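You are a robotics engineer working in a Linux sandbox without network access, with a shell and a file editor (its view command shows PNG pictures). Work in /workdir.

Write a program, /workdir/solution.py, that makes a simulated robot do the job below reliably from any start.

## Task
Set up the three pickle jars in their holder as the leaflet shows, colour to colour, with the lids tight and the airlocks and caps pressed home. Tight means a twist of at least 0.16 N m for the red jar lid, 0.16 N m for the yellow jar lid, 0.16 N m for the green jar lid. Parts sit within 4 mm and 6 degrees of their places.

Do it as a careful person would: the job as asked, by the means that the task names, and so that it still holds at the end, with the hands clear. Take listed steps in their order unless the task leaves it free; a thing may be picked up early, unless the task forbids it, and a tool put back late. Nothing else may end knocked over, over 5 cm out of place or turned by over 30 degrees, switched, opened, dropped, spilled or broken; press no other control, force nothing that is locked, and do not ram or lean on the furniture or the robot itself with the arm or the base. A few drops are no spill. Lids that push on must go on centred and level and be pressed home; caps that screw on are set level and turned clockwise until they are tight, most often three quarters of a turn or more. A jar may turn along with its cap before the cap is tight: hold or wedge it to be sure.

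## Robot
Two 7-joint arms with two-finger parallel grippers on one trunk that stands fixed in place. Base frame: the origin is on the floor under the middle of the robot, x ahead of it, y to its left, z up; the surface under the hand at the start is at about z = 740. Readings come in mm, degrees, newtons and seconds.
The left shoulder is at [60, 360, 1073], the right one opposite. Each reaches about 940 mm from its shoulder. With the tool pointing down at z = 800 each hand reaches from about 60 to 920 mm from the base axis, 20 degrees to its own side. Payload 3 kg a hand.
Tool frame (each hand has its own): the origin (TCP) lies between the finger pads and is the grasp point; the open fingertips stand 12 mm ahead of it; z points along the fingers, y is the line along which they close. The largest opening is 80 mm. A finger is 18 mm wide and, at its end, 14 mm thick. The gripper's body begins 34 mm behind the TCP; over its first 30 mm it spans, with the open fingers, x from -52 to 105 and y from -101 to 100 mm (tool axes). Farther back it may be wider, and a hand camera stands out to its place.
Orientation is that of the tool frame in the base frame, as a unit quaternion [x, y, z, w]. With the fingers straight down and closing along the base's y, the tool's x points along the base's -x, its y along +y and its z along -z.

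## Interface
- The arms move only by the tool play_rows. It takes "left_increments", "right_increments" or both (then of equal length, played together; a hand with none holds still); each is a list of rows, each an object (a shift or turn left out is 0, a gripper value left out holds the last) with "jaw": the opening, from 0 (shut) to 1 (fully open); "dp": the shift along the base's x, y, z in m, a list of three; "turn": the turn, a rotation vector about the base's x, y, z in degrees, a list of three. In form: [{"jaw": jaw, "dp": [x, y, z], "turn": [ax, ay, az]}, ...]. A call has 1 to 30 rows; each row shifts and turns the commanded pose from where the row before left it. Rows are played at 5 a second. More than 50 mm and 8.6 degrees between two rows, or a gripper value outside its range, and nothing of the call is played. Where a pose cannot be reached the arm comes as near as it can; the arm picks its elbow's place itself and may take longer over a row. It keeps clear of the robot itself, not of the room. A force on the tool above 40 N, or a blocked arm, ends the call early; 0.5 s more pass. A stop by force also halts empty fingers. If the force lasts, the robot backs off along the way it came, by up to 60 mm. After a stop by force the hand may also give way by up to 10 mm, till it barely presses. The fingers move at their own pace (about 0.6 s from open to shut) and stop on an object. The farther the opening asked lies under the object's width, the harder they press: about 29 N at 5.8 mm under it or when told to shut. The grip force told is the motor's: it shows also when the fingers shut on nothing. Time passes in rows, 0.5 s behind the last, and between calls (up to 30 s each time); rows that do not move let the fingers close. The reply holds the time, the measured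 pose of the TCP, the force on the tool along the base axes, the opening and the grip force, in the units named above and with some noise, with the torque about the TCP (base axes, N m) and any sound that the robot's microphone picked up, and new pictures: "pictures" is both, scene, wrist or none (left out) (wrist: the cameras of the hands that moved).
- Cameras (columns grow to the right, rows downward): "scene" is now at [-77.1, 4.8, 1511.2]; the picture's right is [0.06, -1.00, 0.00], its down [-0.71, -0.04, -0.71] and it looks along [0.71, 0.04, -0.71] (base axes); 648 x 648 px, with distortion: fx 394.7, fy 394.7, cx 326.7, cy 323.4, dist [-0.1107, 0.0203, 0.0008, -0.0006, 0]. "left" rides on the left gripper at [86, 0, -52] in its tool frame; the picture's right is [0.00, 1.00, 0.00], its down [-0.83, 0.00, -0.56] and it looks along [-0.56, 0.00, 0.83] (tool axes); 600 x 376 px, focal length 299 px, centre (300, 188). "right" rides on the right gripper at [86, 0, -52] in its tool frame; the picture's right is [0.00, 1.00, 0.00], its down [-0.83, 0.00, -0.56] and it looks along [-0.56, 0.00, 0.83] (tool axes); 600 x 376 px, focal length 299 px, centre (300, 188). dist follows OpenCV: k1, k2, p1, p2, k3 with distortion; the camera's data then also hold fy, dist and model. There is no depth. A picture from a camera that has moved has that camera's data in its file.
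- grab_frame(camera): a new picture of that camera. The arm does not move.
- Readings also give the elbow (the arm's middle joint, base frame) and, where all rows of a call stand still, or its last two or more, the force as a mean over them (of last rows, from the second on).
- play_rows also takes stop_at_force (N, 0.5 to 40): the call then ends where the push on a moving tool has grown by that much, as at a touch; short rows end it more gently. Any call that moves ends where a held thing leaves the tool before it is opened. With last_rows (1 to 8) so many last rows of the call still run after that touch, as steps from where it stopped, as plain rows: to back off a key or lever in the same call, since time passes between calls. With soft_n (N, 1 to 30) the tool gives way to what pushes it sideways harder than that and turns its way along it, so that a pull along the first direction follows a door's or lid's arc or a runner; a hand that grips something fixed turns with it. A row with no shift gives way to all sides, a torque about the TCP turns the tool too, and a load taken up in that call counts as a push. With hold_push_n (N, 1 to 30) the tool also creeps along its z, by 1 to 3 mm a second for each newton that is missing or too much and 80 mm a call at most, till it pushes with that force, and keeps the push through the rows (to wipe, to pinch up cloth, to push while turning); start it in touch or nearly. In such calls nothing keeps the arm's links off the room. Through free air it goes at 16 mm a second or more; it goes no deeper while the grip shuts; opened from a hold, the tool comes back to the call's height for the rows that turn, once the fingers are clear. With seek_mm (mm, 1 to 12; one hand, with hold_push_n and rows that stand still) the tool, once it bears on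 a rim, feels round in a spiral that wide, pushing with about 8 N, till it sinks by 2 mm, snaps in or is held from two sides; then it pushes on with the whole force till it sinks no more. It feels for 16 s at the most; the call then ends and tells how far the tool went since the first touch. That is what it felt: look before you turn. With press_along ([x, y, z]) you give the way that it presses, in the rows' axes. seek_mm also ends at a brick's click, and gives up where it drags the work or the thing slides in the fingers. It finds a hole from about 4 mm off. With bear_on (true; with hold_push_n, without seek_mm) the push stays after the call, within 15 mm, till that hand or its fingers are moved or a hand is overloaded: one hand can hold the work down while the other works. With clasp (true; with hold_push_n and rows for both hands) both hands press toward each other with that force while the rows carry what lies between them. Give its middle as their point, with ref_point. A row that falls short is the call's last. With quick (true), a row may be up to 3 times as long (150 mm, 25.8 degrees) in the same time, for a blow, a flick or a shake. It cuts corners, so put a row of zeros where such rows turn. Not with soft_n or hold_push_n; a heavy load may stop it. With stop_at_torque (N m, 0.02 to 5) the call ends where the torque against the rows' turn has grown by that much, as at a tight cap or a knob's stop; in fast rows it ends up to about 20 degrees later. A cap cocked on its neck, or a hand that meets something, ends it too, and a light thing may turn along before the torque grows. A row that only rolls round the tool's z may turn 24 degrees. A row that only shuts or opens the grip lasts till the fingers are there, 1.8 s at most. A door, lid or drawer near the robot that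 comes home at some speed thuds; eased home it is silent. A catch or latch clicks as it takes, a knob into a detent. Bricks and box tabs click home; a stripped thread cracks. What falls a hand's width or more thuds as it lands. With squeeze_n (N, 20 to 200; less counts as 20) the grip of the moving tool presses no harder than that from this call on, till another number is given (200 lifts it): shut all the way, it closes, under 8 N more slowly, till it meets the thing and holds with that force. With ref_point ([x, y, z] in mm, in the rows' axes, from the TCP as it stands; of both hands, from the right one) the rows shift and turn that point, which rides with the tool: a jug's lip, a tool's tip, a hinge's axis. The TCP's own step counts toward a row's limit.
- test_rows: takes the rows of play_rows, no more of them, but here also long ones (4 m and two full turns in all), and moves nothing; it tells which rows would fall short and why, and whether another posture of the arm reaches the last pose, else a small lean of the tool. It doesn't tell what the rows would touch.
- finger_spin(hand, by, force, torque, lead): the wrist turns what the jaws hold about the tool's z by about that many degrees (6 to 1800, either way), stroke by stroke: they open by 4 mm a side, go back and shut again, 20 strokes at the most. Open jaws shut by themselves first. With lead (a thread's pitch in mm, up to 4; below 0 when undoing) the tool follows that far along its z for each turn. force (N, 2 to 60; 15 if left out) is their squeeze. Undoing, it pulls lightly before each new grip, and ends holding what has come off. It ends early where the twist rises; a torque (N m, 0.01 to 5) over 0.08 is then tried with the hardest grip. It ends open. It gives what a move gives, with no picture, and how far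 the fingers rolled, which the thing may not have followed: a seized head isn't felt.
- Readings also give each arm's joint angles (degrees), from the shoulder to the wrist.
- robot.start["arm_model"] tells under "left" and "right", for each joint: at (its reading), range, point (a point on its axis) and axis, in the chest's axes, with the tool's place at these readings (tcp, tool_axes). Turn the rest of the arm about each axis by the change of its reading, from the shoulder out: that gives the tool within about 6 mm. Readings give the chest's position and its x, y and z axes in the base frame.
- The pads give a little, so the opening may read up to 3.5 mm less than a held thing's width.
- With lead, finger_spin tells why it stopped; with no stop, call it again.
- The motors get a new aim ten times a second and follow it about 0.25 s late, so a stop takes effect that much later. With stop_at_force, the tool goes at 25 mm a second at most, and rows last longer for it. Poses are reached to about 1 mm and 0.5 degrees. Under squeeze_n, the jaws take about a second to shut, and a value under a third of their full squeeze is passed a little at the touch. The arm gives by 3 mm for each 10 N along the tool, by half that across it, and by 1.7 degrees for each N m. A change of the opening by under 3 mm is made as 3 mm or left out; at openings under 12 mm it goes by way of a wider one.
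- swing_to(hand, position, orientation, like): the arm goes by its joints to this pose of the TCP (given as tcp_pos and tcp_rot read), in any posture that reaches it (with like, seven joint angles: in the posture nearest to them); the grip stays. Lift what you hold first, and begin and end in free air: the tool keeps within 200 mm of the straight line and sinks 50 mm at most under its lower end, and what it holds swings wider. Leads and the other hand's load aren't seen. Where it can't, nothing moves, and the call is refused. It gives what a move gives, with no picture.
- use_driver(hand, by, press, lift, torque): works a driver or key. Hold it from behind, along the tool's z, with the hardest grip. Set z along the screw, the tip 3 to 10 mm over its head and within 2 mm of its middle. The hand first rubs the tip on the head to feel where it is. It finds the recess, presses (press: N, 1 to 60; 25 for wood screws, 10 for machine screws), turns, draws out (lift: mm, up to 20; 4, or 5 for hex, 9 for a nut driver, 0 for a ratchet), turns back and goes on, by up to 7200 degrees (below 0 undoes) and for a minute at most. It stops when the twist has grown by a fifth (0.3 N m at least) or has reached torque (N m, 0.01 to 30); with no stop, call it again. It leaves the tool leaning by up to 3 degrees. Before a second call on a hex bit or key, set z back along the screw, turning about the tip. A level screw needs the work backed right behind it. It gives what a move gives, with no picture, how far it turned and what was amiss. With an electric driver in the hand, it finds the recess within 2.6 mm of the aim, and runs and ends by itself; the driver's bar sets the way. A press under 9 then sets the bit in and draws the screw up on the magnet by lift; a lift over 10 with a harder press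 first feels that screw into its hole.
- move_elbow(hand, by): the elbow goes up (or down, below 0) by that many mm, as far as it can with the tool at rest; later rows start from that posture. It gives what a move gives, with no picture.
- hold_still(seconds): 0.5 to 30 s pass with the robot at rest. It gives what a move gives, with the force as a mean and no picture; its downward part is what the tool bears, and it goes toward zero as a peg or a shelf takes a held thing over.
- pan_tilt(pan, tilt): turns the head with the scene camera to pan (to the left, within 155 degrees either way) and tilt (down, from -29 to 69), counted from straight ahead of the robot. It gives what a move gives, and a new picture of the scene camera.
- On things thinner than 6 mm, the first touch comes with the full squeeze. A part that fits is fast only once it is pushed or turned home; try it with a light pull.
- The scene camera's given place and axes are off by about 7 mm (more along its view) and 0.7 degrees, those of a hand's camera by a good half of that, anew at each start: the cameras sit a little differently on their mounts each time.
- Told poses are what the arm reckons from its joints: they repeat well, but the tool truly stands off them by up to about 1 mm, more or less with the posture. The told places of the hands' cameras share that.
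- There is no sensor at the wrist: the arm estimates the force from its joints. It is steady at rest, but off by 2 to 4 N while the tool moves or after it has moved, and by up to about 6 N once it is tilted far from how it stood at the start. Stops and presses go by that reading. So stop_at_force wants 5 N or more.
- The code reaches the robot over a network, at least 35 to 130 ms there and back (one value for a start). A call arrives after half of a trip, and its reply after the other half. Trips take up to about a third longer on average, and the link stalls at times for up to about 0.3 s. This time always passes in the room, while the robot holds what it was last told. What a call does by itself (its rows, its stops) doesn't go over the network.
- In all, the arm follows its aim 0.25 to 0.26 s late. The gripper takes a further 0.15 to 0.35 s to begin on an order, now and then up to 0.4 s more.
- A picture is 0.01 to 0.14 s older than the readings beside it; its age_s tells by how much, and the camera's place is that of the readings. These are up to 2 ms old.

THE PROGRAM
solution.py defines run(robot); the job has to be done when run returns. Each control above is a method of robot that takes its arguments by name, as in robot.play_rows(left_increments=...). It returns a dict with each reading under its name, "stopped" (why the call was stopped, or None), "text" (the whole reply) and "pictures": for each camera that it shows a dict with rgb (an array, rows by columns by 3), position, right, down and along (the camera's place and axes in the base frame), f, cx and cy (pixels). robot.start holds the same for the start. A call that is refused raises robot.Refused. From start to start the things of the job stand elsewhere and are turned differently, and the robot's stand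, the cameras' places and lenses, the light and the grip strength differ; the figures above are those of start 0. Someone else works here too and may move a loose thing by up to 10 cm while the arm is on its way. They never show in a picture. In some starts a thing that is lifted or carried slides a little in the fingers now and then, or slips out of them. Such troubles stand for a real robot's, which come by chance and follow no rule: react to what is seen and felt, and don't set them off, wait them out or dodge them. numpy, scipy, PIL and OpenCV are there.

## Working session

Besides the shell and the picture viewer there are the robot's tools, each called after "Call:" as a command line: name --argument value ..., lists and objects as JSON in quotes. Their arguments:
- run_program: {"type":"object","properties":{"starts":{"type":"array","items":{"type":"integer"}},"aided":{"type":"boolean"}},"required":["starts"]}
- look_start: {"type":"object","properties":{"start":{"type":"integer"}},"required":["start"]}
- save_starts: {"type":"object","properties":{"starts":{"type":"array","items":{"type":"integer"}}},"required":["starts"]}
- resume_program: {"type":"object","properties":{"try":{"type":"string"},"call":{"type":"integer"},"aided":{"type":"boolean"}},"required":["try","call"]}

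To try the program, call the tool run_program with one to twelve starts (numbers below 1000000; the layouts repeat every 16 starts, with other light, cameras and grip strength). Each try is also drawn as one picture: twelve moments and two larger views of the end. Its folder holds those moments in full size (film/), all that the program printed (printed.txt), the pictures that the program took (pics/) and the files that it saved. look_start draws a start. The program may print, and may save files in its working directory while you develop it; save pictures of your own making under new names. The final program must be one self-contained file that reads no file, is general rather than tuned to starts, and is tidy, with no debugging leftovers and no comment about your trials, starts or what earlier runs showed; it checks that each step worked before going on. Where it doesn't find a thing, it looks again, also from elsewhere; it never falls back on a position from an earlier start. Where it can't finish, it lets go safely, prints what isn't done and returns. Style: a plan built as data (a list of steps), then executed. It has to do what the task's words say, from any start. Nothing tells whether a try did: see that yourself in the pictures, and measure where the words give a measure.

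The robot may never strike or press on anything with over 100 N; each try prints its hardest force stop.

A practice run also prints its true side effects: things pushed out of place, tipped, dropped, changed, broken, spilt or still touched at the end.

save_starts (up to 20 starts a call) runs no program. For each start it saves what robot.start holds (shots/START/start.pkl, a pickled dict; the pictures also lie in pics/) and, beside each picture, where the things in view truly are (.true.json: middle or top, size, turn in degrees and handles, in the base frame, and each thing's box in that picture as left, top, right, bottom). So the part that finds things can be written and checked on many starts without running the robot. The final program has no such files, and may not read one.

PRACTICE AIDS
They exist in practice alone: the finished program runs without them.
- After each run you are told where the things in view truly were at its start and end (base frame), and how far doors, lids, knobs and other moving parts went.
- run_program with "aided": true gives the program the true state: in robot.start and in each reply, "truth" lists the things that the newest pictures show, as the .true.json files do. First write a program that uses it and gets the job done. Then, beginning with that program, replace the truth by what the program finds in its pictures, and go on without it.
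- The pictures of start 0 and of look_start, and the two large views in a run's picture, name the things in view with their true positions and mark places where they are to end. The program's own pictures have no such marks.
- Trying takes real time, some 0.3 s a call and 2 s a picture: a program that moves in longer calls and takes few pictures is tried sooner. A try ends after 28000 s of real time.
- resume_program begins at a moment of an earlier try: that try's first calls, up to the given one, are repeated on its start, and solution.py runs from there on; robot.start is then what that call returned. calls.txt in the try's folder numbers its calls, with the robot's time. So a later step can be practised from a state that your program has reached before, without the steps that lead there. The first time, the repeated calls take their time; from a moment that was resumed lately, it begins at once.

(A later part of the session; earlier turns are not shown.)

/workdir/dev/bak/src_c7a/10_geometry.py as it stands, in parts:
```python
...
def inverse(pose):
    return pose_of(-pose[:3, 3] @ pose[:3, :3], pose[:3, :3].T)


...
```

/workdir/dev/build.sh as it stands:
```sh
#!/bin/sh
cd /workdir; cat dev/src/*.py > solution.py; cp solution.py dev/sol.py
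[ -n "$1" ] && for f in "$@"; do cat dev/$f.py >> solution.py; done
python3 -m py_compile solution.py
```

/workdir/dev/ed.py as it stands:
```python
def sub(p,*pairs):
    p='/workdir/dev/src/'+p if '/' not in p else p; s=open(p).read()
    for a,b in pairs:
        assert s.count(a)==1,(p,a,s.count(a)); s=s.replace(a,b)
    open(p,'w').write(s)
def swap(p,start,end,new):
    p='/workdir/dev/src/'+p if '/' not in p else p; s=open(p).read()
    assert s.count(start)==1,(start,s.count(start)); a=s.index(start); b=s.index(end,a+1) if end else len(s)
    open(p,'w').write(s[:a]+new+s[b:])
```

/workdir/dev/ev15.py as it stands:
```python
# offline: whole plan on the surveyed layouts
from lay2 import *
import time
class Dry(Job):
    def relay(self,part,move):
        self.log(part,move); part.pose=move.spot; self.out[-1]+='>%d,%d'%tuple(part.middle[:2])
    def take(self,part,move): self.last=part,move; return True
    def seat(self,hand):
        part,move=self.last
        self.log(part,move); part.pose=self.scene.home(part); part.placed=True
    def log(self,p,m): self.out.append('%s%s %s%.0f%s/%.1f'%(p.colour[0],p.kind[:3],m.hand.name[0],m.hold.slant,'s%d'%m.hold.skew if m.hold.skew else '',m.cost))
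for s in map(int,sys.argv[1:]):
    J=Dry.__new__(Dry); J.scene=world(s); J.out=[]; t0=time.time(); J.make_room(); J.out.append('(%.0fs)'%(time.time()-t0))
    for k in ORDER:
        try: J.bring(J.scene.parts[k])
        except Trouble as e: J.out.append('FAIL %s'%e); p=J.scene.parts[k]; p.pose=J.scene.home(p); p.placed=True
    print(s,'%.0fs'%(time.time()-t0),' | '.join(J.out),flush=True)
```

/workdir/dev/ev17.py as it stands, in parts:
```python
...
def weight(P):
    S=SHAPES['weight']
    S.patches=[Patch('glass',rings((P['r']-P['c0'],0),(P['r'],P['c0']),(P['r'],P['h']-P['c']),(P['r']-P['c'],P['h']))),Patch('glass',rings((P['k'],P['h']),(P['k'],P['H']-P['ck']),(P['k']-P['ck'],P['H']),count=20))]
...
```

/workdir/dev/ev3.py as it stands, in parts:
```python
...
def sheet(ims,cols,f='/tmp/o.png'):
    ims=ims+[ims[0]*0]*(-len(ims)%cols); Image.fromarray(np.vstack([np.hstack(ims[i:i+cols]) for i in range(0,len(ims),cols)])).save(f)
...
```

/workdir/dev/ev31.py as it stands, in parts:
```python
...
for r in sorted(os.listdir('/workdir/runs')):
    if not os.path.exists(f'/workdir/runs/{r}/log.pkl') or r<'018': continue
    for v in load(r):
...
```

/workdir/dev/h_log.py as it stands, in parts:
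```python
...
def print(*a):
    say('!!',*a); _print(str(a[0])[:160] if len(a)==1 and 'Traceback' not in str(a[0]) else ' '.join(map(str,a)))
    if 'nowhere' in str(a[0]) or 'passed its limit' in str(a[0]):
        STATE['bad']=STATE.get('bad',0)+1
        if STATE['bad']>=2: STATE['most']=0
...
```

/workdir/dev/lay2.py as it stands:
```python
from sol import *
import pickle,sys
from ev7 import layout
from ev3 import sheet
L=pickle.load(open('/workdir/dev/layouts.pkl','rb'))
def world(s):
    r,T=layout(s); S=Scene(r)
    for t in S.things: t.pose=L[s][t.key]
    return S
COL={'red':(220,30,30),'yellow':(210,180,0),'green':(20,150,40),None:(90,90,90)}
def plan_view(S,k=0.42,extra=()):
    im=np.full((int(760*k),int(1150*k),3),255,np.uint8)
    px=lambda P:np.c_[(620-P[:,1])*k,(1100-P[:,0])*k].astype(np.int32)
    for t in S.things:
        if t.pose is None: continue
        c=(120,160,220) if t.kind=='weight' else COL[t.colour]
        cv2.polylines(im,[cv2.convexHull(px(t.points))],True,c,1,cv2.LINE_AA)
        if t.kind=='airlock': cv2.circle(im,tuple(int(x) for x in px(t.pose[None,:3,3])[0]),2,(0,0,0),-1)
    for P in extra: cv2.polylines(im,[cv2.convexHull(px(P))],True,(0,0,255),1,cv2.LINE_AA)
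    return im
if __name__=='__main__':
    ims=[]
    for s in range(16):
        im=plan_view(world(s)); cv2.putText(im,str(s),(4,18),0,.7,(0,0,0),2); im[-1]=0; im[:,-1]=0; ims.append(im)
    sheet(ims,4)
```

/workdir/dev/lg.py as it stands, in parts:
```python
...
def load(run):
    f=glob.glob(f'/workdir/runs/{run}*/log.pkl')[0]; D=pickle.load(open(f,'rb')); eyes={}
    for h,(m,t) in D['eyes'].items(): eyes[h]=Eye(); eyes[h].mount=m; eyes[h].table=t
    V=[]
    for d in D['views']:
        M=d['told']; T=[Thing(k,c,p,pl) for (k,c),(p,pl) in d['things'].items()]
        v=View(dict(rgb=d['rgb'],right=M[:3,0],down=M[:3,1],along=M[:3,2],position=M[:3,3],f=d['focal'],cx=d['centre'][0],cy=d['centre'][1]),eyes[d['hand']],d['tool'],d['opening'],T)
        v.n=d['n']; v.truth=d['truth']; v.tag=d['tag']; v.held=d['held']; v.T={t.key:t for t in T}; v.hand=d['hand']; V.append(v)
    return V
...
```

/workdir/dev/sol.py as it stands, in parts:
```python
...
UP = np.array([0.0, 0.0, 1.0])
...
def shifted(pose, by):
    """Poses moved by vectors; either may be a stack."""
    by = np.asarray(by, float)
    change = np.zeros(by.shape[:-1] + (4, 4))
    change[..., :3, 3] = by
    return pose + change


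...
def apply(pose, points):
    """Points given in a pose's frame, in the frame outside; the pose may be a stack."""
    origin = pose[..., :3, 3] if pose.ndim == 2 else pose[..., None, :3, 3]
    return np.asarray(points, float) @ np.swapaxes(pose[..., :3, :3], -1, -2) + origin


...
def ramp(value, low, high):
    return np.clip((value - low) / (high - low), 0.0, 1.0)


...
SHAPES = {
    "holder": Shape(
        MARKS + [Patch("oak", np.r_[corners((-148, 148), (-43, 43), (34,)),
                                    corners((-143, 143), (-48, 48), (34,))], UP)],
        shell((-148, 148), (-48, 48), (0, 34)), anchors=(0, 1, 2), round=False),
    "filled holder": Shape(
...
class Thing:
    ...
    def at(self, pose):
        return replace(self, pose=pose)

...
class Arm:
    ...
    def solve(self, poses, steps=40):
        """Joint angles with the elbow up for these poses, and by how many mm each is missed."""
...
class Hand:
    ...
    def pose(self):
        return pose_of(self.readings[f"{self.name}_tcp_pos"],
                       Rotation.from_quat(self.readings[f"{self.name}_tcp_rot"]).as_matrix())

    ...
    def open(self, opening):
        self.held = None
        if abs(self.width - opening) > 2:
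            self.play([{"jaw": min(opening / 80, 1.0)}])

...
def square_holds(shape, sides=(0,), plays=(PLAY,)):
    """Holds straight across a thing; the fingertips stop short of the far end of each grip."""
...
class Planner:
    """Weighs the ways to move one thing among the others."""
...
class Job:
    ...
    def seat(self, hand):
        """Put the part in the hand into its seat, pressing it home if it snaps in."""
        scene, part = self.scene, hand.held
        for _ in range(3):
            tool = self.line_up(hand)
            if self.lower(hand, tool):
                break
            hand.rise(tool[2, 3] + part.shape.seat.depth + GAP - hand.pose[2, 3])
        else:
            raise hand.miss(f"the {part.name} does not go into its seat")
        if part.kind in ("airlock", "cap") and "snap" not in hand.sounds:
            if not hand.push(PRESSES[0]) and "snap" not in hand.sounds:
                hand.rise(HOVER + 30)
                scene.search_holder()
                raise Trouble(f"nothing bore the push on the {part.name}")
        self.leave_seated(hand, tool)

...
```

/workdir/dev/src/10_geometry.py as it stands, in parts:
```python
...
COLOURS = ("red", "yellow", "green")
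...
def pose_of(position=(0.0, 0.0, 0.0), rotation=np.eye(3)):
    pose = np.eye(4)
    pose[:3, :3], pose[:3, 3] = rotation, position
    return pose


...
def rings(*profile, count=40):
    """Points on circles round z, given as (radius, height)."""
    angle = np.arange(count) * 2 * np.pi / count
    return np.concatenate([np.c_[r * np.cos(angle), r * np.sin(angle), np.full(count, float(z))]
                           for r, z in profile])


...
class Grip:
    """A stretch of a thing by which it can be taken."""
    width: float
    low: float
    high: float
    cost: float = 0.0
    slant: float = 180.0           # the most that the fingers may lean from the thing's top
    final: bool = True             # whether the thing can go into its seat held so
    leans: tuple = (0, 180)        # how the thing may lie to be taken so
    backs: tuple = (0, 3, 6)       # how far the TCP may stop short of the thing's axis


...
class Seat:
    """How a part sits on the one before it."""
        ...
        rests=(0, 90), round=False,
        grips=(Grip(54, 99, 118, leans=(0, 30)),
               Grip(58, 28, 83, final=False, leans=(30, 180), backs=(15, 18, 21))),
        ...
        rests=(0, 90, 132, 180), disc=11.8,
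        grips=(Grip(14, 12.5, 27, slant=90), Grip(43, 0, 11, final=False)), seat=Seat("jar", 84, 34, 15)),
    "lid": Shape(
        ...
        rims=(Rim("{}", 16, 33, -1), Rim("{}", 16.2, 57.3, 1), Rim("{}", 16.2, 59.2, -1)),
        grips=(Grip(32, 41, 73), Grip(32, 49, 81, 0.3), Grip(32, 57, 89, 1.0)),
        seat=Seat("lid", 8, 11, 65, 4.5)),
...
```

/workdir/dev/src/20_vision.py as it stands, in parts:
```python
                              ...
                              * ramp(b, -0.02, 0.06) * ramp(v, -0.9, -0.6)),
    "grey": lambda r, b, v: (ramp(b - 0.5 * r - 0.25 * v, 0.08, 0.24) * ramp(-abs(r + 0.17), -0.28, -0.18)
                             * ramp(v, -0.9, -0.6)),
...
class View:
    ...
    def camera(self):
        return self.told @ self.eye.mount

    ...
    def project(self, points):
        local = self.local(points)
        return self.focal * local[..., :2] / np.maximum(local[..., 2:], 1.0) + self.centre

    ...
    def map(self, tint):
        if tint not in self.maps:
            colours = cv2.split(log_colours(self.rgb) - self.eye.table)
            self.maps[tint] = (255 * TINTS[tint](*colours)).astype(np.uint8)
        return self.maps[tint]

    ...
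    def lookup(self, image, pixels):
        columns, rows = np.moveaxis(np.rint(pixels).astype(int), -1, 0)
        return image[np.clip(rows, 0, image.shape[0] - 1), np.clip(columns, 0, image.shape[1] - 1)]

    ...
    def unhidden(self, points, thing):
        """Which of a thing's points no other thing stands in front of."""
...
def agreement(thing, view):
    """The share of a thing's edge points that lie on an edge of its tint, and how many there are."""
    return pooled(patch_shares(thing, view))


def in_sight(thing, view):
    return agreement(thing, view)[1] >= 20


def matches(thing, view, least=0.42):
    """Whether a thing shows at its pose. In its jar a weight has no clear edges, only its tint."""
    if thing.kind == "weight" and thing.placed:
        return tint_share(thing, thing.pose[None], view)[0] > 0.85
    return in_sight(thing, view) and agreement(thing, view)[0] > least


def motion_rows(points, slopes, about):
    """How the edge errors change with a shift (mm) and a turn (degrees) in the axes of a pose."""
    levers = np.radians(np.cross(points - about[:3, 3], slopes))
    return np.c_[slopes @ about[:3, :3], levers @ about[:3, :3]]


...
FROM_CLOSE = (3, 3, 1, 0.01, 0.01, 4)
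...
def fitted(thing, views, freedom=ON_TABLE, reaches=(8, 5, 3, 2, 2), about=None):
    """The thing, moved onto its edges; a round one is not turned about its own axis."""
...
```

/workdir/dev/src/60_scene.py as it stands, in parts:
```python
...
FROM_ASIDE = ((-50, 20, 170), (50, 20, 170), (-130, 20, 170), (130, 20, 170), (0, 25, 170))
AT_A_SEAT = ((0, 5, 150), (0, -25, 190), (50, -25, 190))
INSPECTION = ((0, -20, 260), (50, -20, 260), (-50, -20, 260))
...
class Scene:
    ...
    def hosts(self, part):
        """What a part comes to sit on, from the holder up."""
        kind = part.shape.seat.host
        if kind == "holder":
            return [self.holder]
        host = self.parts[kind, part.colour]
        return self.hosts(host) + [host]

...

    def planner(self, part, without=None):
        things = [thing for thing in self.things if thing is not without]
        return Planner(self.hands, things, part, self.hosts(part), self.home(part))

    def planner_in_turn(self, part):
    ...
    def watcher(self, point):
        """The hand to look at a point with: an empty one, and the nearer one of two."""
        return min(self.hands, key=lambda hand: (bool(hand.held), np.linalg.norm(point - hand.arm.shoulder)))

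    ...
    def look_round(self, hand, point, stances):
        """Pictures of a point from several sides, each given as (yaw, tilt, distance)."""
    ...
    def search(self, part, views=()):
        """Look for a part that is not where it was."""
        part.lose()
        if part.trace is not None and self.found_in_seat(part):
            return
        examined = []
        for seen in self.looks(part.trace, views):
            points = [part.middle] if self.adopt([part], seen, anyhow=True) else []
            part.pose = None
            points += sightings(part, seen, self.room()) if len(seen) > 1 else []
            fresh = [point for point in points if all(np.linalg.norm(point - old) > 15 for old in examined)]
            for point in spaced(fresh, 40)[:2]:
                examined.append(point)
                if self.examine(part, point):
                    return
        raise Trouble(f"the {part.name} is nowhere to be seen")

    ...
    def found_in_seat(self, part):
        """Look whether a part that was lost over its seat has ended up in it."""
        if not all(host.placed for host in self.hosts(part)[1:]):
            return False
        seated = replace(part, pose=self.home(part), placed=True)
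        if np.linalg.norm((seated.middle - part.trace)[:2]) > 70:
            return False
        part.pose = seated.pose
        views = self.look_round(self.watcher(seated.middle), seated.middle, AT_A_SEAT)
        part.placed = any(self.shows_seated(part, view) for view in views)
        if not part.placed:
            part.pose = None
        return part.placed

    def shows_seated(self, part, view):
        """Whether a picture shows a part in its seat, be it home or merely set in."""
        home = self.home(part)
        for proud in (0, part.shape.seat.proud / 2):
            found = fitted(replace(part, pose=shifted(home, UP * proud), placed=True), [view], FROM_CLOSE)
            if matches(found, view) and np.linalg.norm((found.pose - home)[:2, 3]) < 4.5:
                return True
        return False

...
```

```bash
cd /workdir/dev; cp -r src bak/src_c8a; ls /tmp/w.pkl; python3 - <<'E'
import pickle,numpy as np
D=pickle.load(open('/tmp/w.pkl','rb'))
print(len(D))
for d in D:
    m=np.median(d['L'],0)
    if not d['there'] and m[0]<-0.28 and m[1]>0.18: print('F',d['r'],d['n'],d['c'],'sl %.2f d %.0f'%(d['sl'],d['d']),m.round(2),'share %.2f ag %.2f'%(d['share'],d['ag']))
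for d in D:
    m=np.median(d['L'],0)
    if d['there'] and not(m[0]<-0.33 and m[1]>0.22 and m[2]>-0.2): print('T',d['r'],d['n'],d['c'],'sl %.2f d %.0f'%(d['sl'],d['d']),m.round(2),'share %.2f ag %.2f'%(d['share'],d['ag']))
E
```

```text
/tmp/w.pkl
663
F 018_start101 123 yellow sl 0.35 d 296 [-0.28  0.26  0.14] share 0.75 ag 0.05
F 018_start102 171 green sl 0.65 d 174 [-0.29  0.19 -0.26] share 0.92 ag 0.14
F 018_start107 183 yellow sl 0.42 d 211 [-0.28  0.21 -0.22] share 0.94 ag 0.11
F 018_start108 231 yellow sl 0.45 d 284 [-0.33  0.24 -0.26] share 1.00 ag 0.00
F 018_start108 236 yellow sl 0.93 d 287 [-0.33  0.24 -0.44] share 0.97 ag 0.10
F 018_start108 256 yellow sl 0.47 d 289 [-0.32  0.19 -0.46] share 1.00 ag 0.00
F 018_start108 261 yellow sl 0.92 d 274 [-0.32  0.24 -0.27] share 1.00 ag 0.11
F 018_start108 289 yellow sl 0.47 d 289 [-0.33  0.19 -0.58] share 0.99 ag 0.00
F 018_start108 294 yellow sl 0.92 d 274 [-0.33  0.24 -0.32] share 1.00 ag 0.14
F 018_start108 314 yellow sl 0.47 d 289 [-0.32  0.2  -0.52] share 1.00 ag 0.00
F 018_start108 320 yellow sl 0.92 d 274 [-0.32  0.24 -0.32] share 1.00 ag 0.12
F 018_start108 352 yellow sl 0.47 d 288 [-0.32  0.2  -0.43] share 1.00 ag 0.00
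F 018_start108 358 yellow sl 0.92 d 275 [-0.32  0.24 -0.38] share 1.00 ag 0.11
F 018_start108 379 yellow sl 0.47 d 288 [-0.32  0.2  -0.6 ] share 0.92 ag 0.00
F 018_start108 384 yellow sl 0.92 d 274 [-0.32  0.25 -0.36] share 1.00 ag 0.10
F 018_start108 413 yellow sl 0.47 d 289 [-0.32  0.19 -0.53] share 1.00 ag 0.00
F 018_start108 419 yellow sl 0.92 d 274 [-0.32  0.24 -0.32] share 1.00 ag 0.12
F 022_start110 221 green sl 0.75 d 147 [-0.29  0.19 -0.52] share 0.89 ag 0.15
F 022_start111 191 red sl 0.28 d 295 [-0.33  0.23  0.02] share 1.00 ag 0.06
F 022_start111 193 red sl 0.29 d 296 [-0.34  0.23  0.07] share 0.98 ag 0.21
F 022_start114 207 yellow sl 0.41 d 209 [-0.28  0.22 -0.27] share 0.83 ag 0.20
F 022_start115 203 red sl 0.29 d 293 [-0.29  0.26  0.13] share 0.96 ag 0.15
F 022_start116 137 yellow sl 0.43 d 206 [-0.29  0.22 -0.27] share 0.89 ag 0.11
F 025_start115 150 red sl 0.29 d 292 [-0.29  0.26  0.14] share 0.99 ag 0.26
F 025_start117 123 yellow sl 0.35 d 295 [-0.28  0.25  0.11] share 0.68 ag 0.08
F 026_start140 264 red sl 0.86 d 141 [-0.36  0.3   0.08] share 1.00 ag 0.67
F 026_start140 269 red sl 0.50 d 181 [-0.41  0.26 -0.  ] share 1.00 ag 0.59
F 026_start140 273 red sl 0.50 d 181 [-0.4   0.27 -0.02] share 1.00 ag 0.51
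T 022_start111 239 yellow sl 0.74 d 193 [-0.33  0.31  0.34] share 1.00 ag 0.75
T 022_start115 309 green sl 0.82 d 116 [-0.32  0.32  0.36] share 1.00 ag 0.13
T 025_start115 212 yellow sl -0.22 d 271 [-0.42  0.25 -0.33] share 0.78 ag 0.24
T 025_start115 238 yellow sl 0.74 d 194 [-0.32  0.3   0.22] share 1.00 ag 0.80
T 025_start115 253 green sl 0.83 d 116 [-0.33  0.32  0.3 ] share 1.00 ag 0.23
T 026_start128 284 yellow sl 0.91 d 165 [-0.32  0.31  0.23] share 1.00 ag 0.57
T 026_start132 397 green sl 0.45 d 298 [-0.26  0.31  0.54] share 0.27 ag 0.08
T 026_start137 378 green sl 0.59 d 223 [-0.41  0.25 -0.2 ] share 1.00 ag 0.23
T 026_start138 232 yellow sl 0.36 d 272 [-0.4   0.26 -0.22] share 1.00 ag 0.42
```

```bash
cd /workdir/dev; python3 - <<'E'
import pickle,numpy as np
from sol import ramp
D=pickle.load(open('/tmp/w.pkl','rb'))
D=[d for d in D if d['sl']>0.55 and d['d']<240 and not(d['r']=='026_start140' and d['c']=='red' and not d['there'])]
M=np.array([np.median(d['L'],0) for d in D]); y=np.array([d['there'] for d in D])
print(len(D),y.sum())
S=np.cov(M[y].T)+np.cov(M[~y].T); w=np.linalg.solve(S,M[y].mean(0)-M[~y].mean(0)); w/=abs(w).max(); print(w)
for w in (w,np.array([-1,1,0.2]),np.array([-1,1,0.15]),np.array([-1,1,0.1]),np.array([-1,0.5,0.15])):
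    s=M@w; print(w,np.sort(s[y])[:8].round(2),np.sort(s[~y])[-8:].round(2))
f=lambda r,b,v: ramp(b-r+0.15*v,0.5,0.6)*ramp(b,0.1,0.2)
s=np.array([f(*d['L'].T).mean() for d in D]); print(np.sort(s[y])[:12].round(2),np.sort(s[~y])[-12:].round(2))
for k in np.argsort(np.where(y,s,9))[:6]: print(D[k]['r'],D[k]['n'],D[k]['c'],s[k],D[k]['sl'],D[k]['d'])
for k in np.argsort(np.where(~y,-s,9))[:6]: print(D[k]['r'],D[k]['n'],D[k]['c'],s[k],D[k]['sl'],D[k]['d'])
E
```

```text
549 308
[-0.86579742  1.          0.13492461]
[-0.86579742  1.          0.13492461] [0.58 0.58 0.58 0.58 0.58 0.59 0.59 0.59] [0.46 0.46 0.46 0.47 0.47 0.47 0.47 0.49]
[-1.   1.   0.2] [0.62 0.63 0.63 0.63 0.63 0.64 0.64 0.64] [0.49 0.49 0.49 0.5  0.51 0.51 0.52 0.53]
[-1.    1.    0.15] [0.63 0.63 0.63 0.63 0.63 0.64 0.64 0.64] [0.49 0.49 0.49 0.5  0.51 0.51 0.51 0.53]
[-1.   1.   0.1] [0.62 0.63 0.63 0.63 0.63 0.63 0.64 0.64] [0.49 0.5  0.5  0.5  0.5  0.5  0.51 0.52]
[-1.    0.5   0.15] [0.5  0.5  0.5  0.5  0.51 0.51 0.51 0.51] [0.37 0.37 0.37 0.38 0.38 0.39 0.39 0.41]
[0.9  0.9  0.92 0.92 0.93 0.93 0.93 0.93 0.94 0.94 0.94 0.94] [0.11 0.14 0.14 0.16 0.17 0.18 0.2  0.23 0.23 0.23 0.25 0.25]
018_start107 321 green 0.9027749 0.606830367947323 227.87896842698424
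026_start137 378 green 0.9042752 0.5911181198032103 223.49563880321773
022_start110 304 green 0.9217679 0.573330996464537 204.28444310592357
018_start105 421 red 0.92319936 0.5867095144497021 213.07050355969176
025_start118 234 green 0.9255421 0.569057801253363 205.63432724604297
022_start112 299 red 0.9293561 0.6000524788324916 221.77134309293362
022_start111 218 green 0.25410447 0.7454646844912818 191.7174940488098
025_start117 176 green 0.2512303 0.7667852638639134 197.07854975597687
025_start117 171 green 0.23331039 0.689353873784577 170.90740006870485
025_start118 171 green 0.23149212 0.6030493446560533 160.94596636226044
018_start104 195 green 0.22810693 0.7792251859834537 198.15065914889584
018_start102 171 green 0.19704624 0.6479264667213598 174.16237523217507
```

```bash
cd /workdir/dev; python3 - <<'E'
from sol import *
def bite(tool,grip):
    x,_,z=(apply(inverse(tool),np.linspace(grip.low,grip.high,41)[:,None]*UP)-UP*grip.backs[0]).T
    x,z=abs(x),abs(z)
    return (grip.high-grip.low)*np.mean((x<=9)&(z<=10)&(x+z<=15))
for kind in ('jar','weight','lid','cap','airlock'):
    H=square_holds(SHAPES[kind])
    for g in SHAPES[kind].grips[:2]:
        hs=[h for h in H if h.grip is g]
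        for bi in range(3):
            row=hs[bi::3]
            print(kind,g.width,g.backs[bi],' '.join('%d:%.0f'%(round(h.slant),bite(h.tool,g)) for h in row[len(row)//2-(0 if g.slant==90 else 1)::2] ))
E
grep -h "take.*\(weight\|cap\|lid\|jar\)" ../runs/02[256]_start*/trace.txt | awk '{print $5,$9}' | sort | uniq -c | sort -k2,2 -k3,3n | awk '{printf "%s %s:%s; ",$2,$3,$1}'
```

```text
jar 54 0 0:15 10:14 20:14 30:13 40:13 50:13 60:14 70:14 80:16 90:17 100:16 110:14 120:14 130:13 140:13 150:13 160:14 170:14 180:15
jar 54 3 0:13 10:11 20:11 30:11 40:11 50:12 60:13 70:14 80:16 90:17 100:16 110:14 120:13 130:12 140:11 150:11 160:11 170:11 180:13
jar 54 6 0:10 10:8 20:7 30:7 40:8 50:9 60:10 70:12 80:14 90:17 100:14 110:12 120:10 130:9 140:8 150:7 160:7 170:8 180:10
jar 58 15 0:20 10:20 20:21 30:21 40:20 50:21 60:20 70:19 80:17 90:17 100:17 110:19 120:20 130:21 140:20 150:21 160:21 170:20 180:20
jar 58 18 0:20 10:20 20:20 30:20 40:21 50:20 60:19 70:19 80:17 90:17 100:17 110:19 120:19 130:20 140:21 150:20 160:20 170:20 180:20
jar 58 21 0:20 10:20 20:20 30:20 40:19 50:17 60:16 70:16 80:16 90:17 100:16 110:16 120:16 130:17 140:19 150:20 160:20 170:20 180:20
weight 14 0 0:11 10:10 20:9 30:9 40:8 50:9 60:10 70:10 80:11 90:13
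weight 14 3 0:8 10:7 20:6 30:6 40:7 50:7 60:8 70:10 80:11 90:13
weight 14 6 0:5 10:4 20:3 30:3 40:3 50:5 60:6 70:7 80:10 90:13
weight 43 0 0:8 10:6 20:6 30:6 40:5 50:6 60:6 70:6 80:8 90:9 100:8 110:6 120:6 130:6 140:5 150:6 160:6 170:6 180:8
weight 43 3 0:5 10:3 20:3 30:3 40:3 50:3 60:5 70:6 80:8 90:9 100:8 110:6 120:5 130:3 140:3 150:3 160:3 170:3 180:5
weight 43 6 0:2 10:0 20:0 30:0 40:0 50:1 60:2 70:4 80:6 90:9 100:6 110:4 120:2 130:1 140:0 150:0 160:0 170:0 180:2
lid 59 0 0:15 10:14 20:14 30:13 40:13 50:13 60:14 70:14 80:16 90:17 100:16 110:14 120:14 130:13 140:13 150:13 160:14 170:14 180:15
lid 59 3 0:13 10:11 20:11 30:11 40:11 50:12 60:13 70:14 80:16 90:17 100:16 110:14 120:13 130:12 140:11 150:11 160:11 170:11 180:13
lid 59 6 0:10 10:8 20:7 30:7 40:8 50:9 60:10 70:12 80:14 90:17 100:14 110:12 120:10 130:9 140:8 150:7 160:7 170:8 180:9
cap 38 0 0:10 10:8 20:8 30:8 40:7 50:8 60:8 70:9 80:10 90:11 100:10 110:9 120:8 130:8 140:7 150:8 160:8 170:8 180:10
cap 38 3 0:7 10:5 20:5 30:5 40:5 50:5 60:6 70:8 80:10 90:11 100:10 110:8 120:6 130:5 140:5 150:5 160:5 170:5 180:6
cap 38 6 0:3 10:2 20:2 30:1 40:2 50:3 60:4 70:6 80:8 90:11 100:8 110:6 120:4 130:3 140:2 150:1 160:2 170:2 180:3
airlock 32 0 0:20 10:20 20:21 30:22 40:20 50:21 60:20 70:19 80:17 90:18 100:17 110:19 120:20 130:21 140:20 150:22 160:21 170:20 180:20
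airlock 32 3 0:20 10:20 20:21 30:20 40:21 50:20 60:19 70:19 80:17 90:18 100:17 110:19 120:19 130:20 140:21 150:20 160:21 170:20 180:20
airlock 32 6 0:20 10:20 20:20 30:20 40:19 50:17 60:17 70:16 80:16 90:18 100:16 110:16 120:17 130:17 140:19 150:20 160:20 170:20 180:20
airlock 32 0 0:20 10:20 20:21 30:22 40:20 50:21 60:20 70:19 80:17 90:18 100:17 110:19 120:20 130:21 140:20 150:22 160:21 170:20 180:20
airlock 32 3 0:20 10:20 20:21 30:20 40:21 50:20 60:19 70:19 80:17 90:18 100:17 110:19 120:19 130:20 140:21 150:20 160:21 170:20 180:20
airlock 32 6 0:20 10:20 20:20 30:20 40:19 50:17 60:17 70:16 80:16 90:18 100:16 110:16 120:17 130:17 140:19 150:20 160:20 170:20 180:20
cap 0:33; cap 5:7; cap 10:7; cap 15:8; cap 20:7; cap 25:3; cap 30:2; cap 45:2; cap 55:2; cap 65:2; cap 145:2; jar 5:5; jar 10:53; jar 15:6; jar 25:1; jar 30:1; jar 50:2; jar 60:2; jar 65:4; jar 75:1; jar 90:1; jar 95:2; lid 0:32; lid 5:10; lid 10:2; lid 15:6; lid 20:3; lid 25:3; lid 30:3; weight 0:52; weight 5:6; weight 10:3; weight 15:5; weight 35:1; weight 40:2; weight 55:1; weight 80:1; 
```

```bash
cd /workdir/dev; python3 - <<'E'
from ed import *
sub('10_geometry.py',
 ('''    backs: tuple = (0, 3, 6)       # how far''','''    backs: tuple = (0, 3)          # how far'''),
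 ('''Grip(54, 99, 118, leans=(0, 30)),''','''Grip(54, 99, 118, leans=(0, 30), backs=(0, 3, 6)),'''),
 ('''grips=(Grip(14, 12.5, 27, slant=90), Grip(43, 0, 11, final=False)), seat=Seat("jar", 84, 34, 15)),''',
  '''grips=(Grip(14, 12.5, 27, slant=90), Grip(43, 0, 11, 0.5, final=False, backs=(0,))),
        seat=Seat("jar", 84, 34, 15)),'''),
 ('''grips=(Grip(32, 41, 73), Grip(32, 49, 81, 0.3), Grip(32, 57, 89, 1.0)),''',
  '''grips=tuple(Grip(32, low, low + 32, cost, backs=(0, 3, 6)) for low, cost in ((41, 0), (49, 0.3), (57, 1))),'''))
sub('20_vision.py',
 ('''    "grey": lambda''','''    "sunk glass": lambda r, b, v: ramp(b - r + 0.15 * v, 0.52, 0.62) * ramp(b, 0.1, 0.2),
    "grey": lambda'''))
swap('20_vision.py','def matches(thing','def motion_rows','''def shows_in_jar(weight, view):
    """In its jar a weight has no clear edges, but from above it is bluer than the pickles under it."""
    probes = apply(weight.pose, rings((11, 11.8), (16, 11.8), count=12))
    probes = probes[view.unhidden(probes, weight)]
    to_camera = view.camera[:3, 3] - weight.middle
    return (len(probes) > 12 and to_camera[2] > 0.55 * np.linalg.norm(to_camera)
            and view.lookup(view.map("sunk glass"), view.project(probes)).mean() > 0.6 * 255)


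def matches(thing, view, least=0.42):
    """Whether a thing shows at its pose."""
    if thing.kind == "weight" and thing.placed:
        return shows_in_jar(thing, view)
    return in_sight(thing, view) and agreement(thing, view)[0] > least


''')
sub('60_scene.py',
 ('AT_A_SEAT = ((0, 5, 150), (0, -25, 190), (50, -25, 190))','AT_A_SEAT = ((0, 5, 150), (0, -25, 190), (50, -25, 190), (70, 15, 160))'),
 ('''        views = self.look_round(self.watcher(seated.middle), seated.middle, AT_A_SEAT)
        part.placed = any(self.shows_seated(part, view) for view in views)
''','''        part.placed = any(self.shows_seated(part, view) for stance in AT_A_SEAT
                          for view in self.look_round(self.watcher(seated.middle), seated.middle, [stance]))
'''),
 ('''    def planner(self, part, without=None):
        things = [thing for thing in self.things if thing is not without]
        return Planner(self.hands, things, part, self.hosts(part), self.home(part))
''','''    def planner(self, part):
        return Planner(self.hands, self.things, part, self.hosts(part), self.home(part))
'''))
E
sh build.sh h_log; cat > ev32.py <<'E'
# shows_seated for weights on the logged let_go views
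from lg import *
import os
n=0
for r in sorted(os.listdir('/workdir/runs')):
    if not os.path.exists(f'/workdir/runs/{r}/log.pkl') or r<'022': continue
    out=[]
    for v in load(r):
        for c in COLOURS:
            j,w,l=(v.T[k,c] for k in('jar','weight','lid'))
            if w.pose is None or j.pose is None or not j.placed: continue
            home=j.pose@pose_of(UP*84)
            if np.linalg.norm((w.pose-home)[:3,3])>30 or l.placed or v.held: continue
            if ('leave_seated' in v.tag or 'found_in_seat' in v.tag) and np.linalg.norm((v.tool-home)[:2,3])<(50 if 'leave_seated' in v.tag else 300):
                f=fitted(replace(w,pose=home,placed=True),[v],FROM_CLOSE)
                out.append('%s%d%s:%d/%.1f'%(c[0],v.n,'f'*('found_in_seat' in v.tag),matches(f,v),np.linalg.norm((f.pose-home)[:2,3])))
    print(r,*out)
E
python3 ev32.py
```

```text
022_start109 y224:1/0.5 r243:1/1.9 g262:1/1.4
022_start110 y246:1/0.9 r265:1/2.7 g284:1/0.4
022_start111 y218:1/1.5 r239:1/1.0 g258:1/1.2
022_start112 y227:1/1.3 r246:1/1.8 g265:1/0.8
022_start113 y276:1/1.2 r295:1/0.8 g467:1/0.9
022_start114 y256:1/1.2 r281:1/2.5 g300:1/0.9
022_start115 y230:1/0.9 r273:1/1.6 g294:1/0.7
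022_start116 y183:1/1.1 r202:1/1.0 g221:1/0.5
025_start109 y219:1/1.8 r238:1/2.5 g257:1/1.6
025_start113 y261:1/1.3 r280:1/1.1 g304:1/1.4
025_start115 y177:1/1.2 r196:1/1.6 g238:1/0.7
025_start117 y176:1/2.2 r195:1/2.8 g214:1/0.9
025_start118 y176:1/2.0 r195:1/3.3 g214:1/8.1
025_start120 y199:1/1.0 r218:1/1.0 g237:1/0.3
025_start121
025_start123 y231:1/1.0 r271:1/1.4 g290:1/0.5
026_start128 y239:1/2.5 r256f:0/2.4 y256f:1/2.2 r261f:0/1.5 y261f:1/3.2 r265f:0/1.9 y265f:1/1.8
026_start131 y172:1/1.0 r227:1/0.8
026_start132 y306:1/3.1 r324:1/1.0 g342:1/0.8
026_start137 y301:1/0.8 r320:1/1.8 g339:1/1.1
026_start138 y179:1/2.0 r202:1/1.8 r223f:0/0.8 y223f:1/1.4 g223f:0/1.9 r228f:0/1.6 y228f:0/1.5 g228f:0/3.1 r232f:0/0.3 y232f:0/1.9 g232f:0/2.0 r262f:1/1.1 y262f:0/0.0 g262f:0/1.9 r267f:0/1.0 y267f:0/1.1 g267f:0/1.2 r271f:0/0.7 y271f:0/0.7 g271f:0/0.7
026_start140 y245:1/0.8 r264f:1/1.7 y264f:1/0.5 r269f:0/1.1 y269f:0/0.7 r273f:0/0.9 y273f:0/0.1 g297:1/1.8
```

```bash
cd /workdir/dev; (OMP_NUM_THREADS=1 python3 ev15.py 3 4 9 > /tmp/a.txt &  OMP_NUM_THREADS=1 python3 ev15.py 11 0 13 > /tmp/b.txt; wait); cat /tmp/a.txt /tmp/b.txt
```

```text
3 70s (8s) | yjar l5/0.7 | rjar l15/1.5 | gjar l10/1.3 | ywei l0/0.3 | rwei l55/19.8>580,160 | rwei l0/0.3 | gwei l0/0.4 | ylid l0/0.9 | rlid r5/1.0 | glid l20/2.0 | yair l60/9.9 | rair r60/10.0 | gair r90/22.0>480,-20 | gair l60/10.0 | ycap l5/0.5 | rcap l10/0.6 | gcap r0/3.4>560,-20 | gcap l0/0.4
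4 100s yair r90s50/33.6>460,-220 | (30s) | yjar l15/0.3 | rjar l10/1.3 | gjar l10/1.3 | ywei l5/0.1 | rwei l15/4.7 | gwei l0/0.3 | ylid l0/0.7 | rlid l20/1.9 | glid r0/0.7 | yair r60/10.3 | rair r90s30/18.2>460,120 | rair l60/10.1 | gair r60/10.5 | FAIL no way was found to bring the yellow cap to its seat | rcap l5/0.1 | gcap r0/0.1
9 79s rair l81s-20/20.8>580,40 | (25s) | yjar l50/19.4>460,-40 | yjar r10/0.2 | rjar l10/1.2 | gjar r25/1.2 | ywei l0/0.0 | rwei l0/0.0 | gwei l0/0.1 | ylid r20/1.3 | rlid r20/7.0 | glid r0/0.7 | yair r60/10.0 | rair l60/9.8 | gair r35/10.2 | ycap r10/0.2 | rcap l0/0.0 | gcap r0/0.0
11 106s rair r104s45/27.2>480,60 | (25s) | yjar l10/0.2 | rjar l10/1.3 | gjar l15/1.4 | ywei l35/9.6>580,60 | ywei r5/0.1 | rwei l0/0.1 | gwei l15/0.4 | ylid r5/0.7 | rlid r20/1.2 | glid r0/0.7 | yair r90/12.4>420,-160 | yair l60/9.3 | rair l35/10.2 | gair r90/13.3>420,-180 | gair r60/10.2 | ycap l5/0.0 | rcap l15/0.4 | gcap r0/0.0
0 80s ycap r10/6.3>620,180 | gcap r20/9.0>500,160 | (18s) | yjar l10/0.4 | rjar l10/1.2 | gjar l10/1.3 | ywei l0/0.1 | rwei l0/0.1 | gwei l0/0.1 | ylid r5/1.2 | rlid r0/0.7 | glid r15/1.3 | yair r105/18.0>400,140 | yair l60/9.9 | rair r65/12.6 | gair r60/9.9 | ycap l0/0.1 | rcap r0/0.4 | gcap l0/0.1
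13 97s gair r90s15/16.4>640,-380 | (31s) | yjar l5/0.5 | rjar l10/1.2 | gjar l10/1.3 | ywei l0/0.0 | rwei l0/0.0 | gwei l0/0.1 | ylid r15/1.0 | rlid r0/0.7 | glid r15/0.8 | yair r65/10.4 | rair r99s-30/19.3>440,-200 | rair l60/10.1 | gair r60/10.1 | ycap r0/0.1 | rcap l30/2.4 | gcap r20/0.8
```

```bash
cd /workdir/dev; python3 - <<'E'
from ed import *
swap('20_vision.py','def matches(thing','def motion_rows','''def matches(thing, view, least=0.42):
    """Whether a thing shows at its pose."""
    return in_sight(thing, view) and agreement(thing, view)[0] > least


''')
sub('60_scene.py',('''        home = self.home(part)
        for proud in''','''        home = self.home(part)
        if part.kind == "weight":
            return shows_in_jar(part.at(home), view)
        for proud in'''),
('fitted(replace(part, pose=shifted(home, UP * proud), placed=True), [view], FROM_CLOSE)','fitted(part.at(shifted(home, UP * proud)), [view], FROM_CLOSE)'))
E
sh build.sh h_log; grep -A12 "take yellow cap" ../runs/022_start116/trace.txt ../runs/026_start132/trace.txt -h | cut -c1-170; python3 - <<'E'
from lay2 import *
ims=[]
for s in range(16):
    im=plan_view(world(s)); cv2.putText(im,str(s),(4,18),0,.7,(0,0,0),2); im[-1]=0; im[:,-1]=0; ims.append(im)
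sheet(ims,4)
E
```

```text
 793.9 #485   take yellow cap (922.1,-182.7,746.5) right slant 55 skew 0 cost 18.5 to (440.0,0.0,740.0) lean 0
 797.3 #494    VAULT right
 809.2 #498    recheck True yellow cap ag 0.93/118 err (1.3,0.6,0.5) lean 0.0/0
 813.0 #500     feel 8.0 free (0.3,0.6,0.0) z 759.2
 813.0 #501    recheck True yellow cap ag 0.87/104 err (1.2,0.6,0.5) lean 0.0/0
 814.3 #502     shut 37.0 31.0
 825.2 #508    grasp yellow cap ag 0.99/73 err (0.7,0.4,0.6) lean 0.4/0 change (-0.0,0.3,-0.8) (-0.1,0.1,-0.1)
 828.5 #510     feel 8.0 touch (0.1,-0.1,5.8) z 758.5
 830.5 #513    recheck True yellow cap ag 1.00/118 err (0.5,-0.1,0.5) lean 0.0/0
 830.5 #513   take yellow cap (440.5,-0.1,746.5) right slant 0 skew 0 cost 0.1 
 838.4 #518    recheck True yellow cap ag 0.97/120 err (0.1,0.3,0.5) lean 0.0/0
 841.8 #520     feel 8.0 free (0.2,-0.1,0.5) z 754.0
 841.8 #521    recheck True yellow cap ag 0.94/120 err (0.2,0.6,0.5) lean 0.0/0
 843.6 #522     shut 37.0 30.3
 851.0 #528    grasp yellow cap ag 0.86/84 err (0.8,0.4,-0.2) lean 0.5/0 change (-1.0,0.1,0.8) (-0.0,0.4,0.0)
 851.0 #528    holder holder ag 0.87/287 err (0.5,-0.4,-0.0) lean 0.0/0
 851.0 #528    lined yellow airlock ag 0.06/86 err (1.1,-0.5,-0.0) lean 0.0/0 off (0.2,0.1) z 958.3
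 853.9 #530     feel 8.0 free (0.5,0.6,3.7) z 959.0
 860.3 #531     ['heard: snap']
 860.3 #531     feel 29.0 touch (0.7,0.4,20.8) z 950.8
 862.4 #534    seated yellow cap ag 0.48/120 err (0.1,-0.4,-0.2) lean 0.0/0 fast True
 862.4 #534 STEP press the red cap onto its airlock
--
1010.1 #591   take yellow cap (921.8,-182.8,746.5) right slant 55 skew 0 cost 22.4 to (460.0,0.0,740.0) lean 0
1025.1 #597    recheck True yellow cap ag 0.93/115 err (0.6,-0.5,0.5) lean 0.0/0
1029.3 #599     feel 8.0 free (-0.1,0.7,-2.0) z 757.2
1031.0 #600     shut 37.1 31.5
1047.7 #607    grasp yellow cap ag 0.91/89 err (0.3,-0.0,-0.2) lean 0.6/0 change (0.5,-0.3,0.6) (0.1,0.6,0.1)
1051.3 #609     feel 8.0 touch (0.2,0.0,5.9) z 757.0
1053.4 #612    recheck True yellow cap ag 0.97/116 err (-0.0,0.2,0.5) lean 0.0/0
1053.4 #612   take yellow cap (460.0,0.2,746.5) left slant 0 skew 0 cost 0.1 
1070.8 #621    recheck True yellow cap ag 0.98/120 err (0.6,0.1,0.5) lean 0.0/0
1074.8 #623     feel 8.0 free (0.3,-0.5,-0.1) z 753.4
1076.5 #624     shut 37.1 32.0
1083.3 #630    grasp yellow cap ag 0.99/83 err (0.9,-0.2,-1.7) lean 0.5/0 change (-1.3,-0.0,1.5) (-0.1,0.1,-0.0)
1083.3 #630    holder holder ag 0.87/291 err (-0.1,-0.0,-0.0) lean 0.0/0
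1083.3 #630    lined yellow airlock ag 0.00/92 err (0.1,-0.3,-0.0) lean 0.0/0 off (-2.7,-0.0) z 958.0
1086.8 #632     feel 8.0 touch (0.9,0.3,3.0) z 958.0
1091.0 #633     ['heard: snap']
1091.0 #633     feel 29.0 touch (0.3,-0.6,24.0) z 954.0
1093.2 #636    seated yellow cap ag 0.99/120 err (0.1,-0.3,-0.2) lean 0.0/0 fast True
1093.2 #636 STEP press the red cap onto its airlock
1093.2 #636   take red cap (532.3,-88.2,746.5) left slant 5 skew 0 cost 0.1 
```

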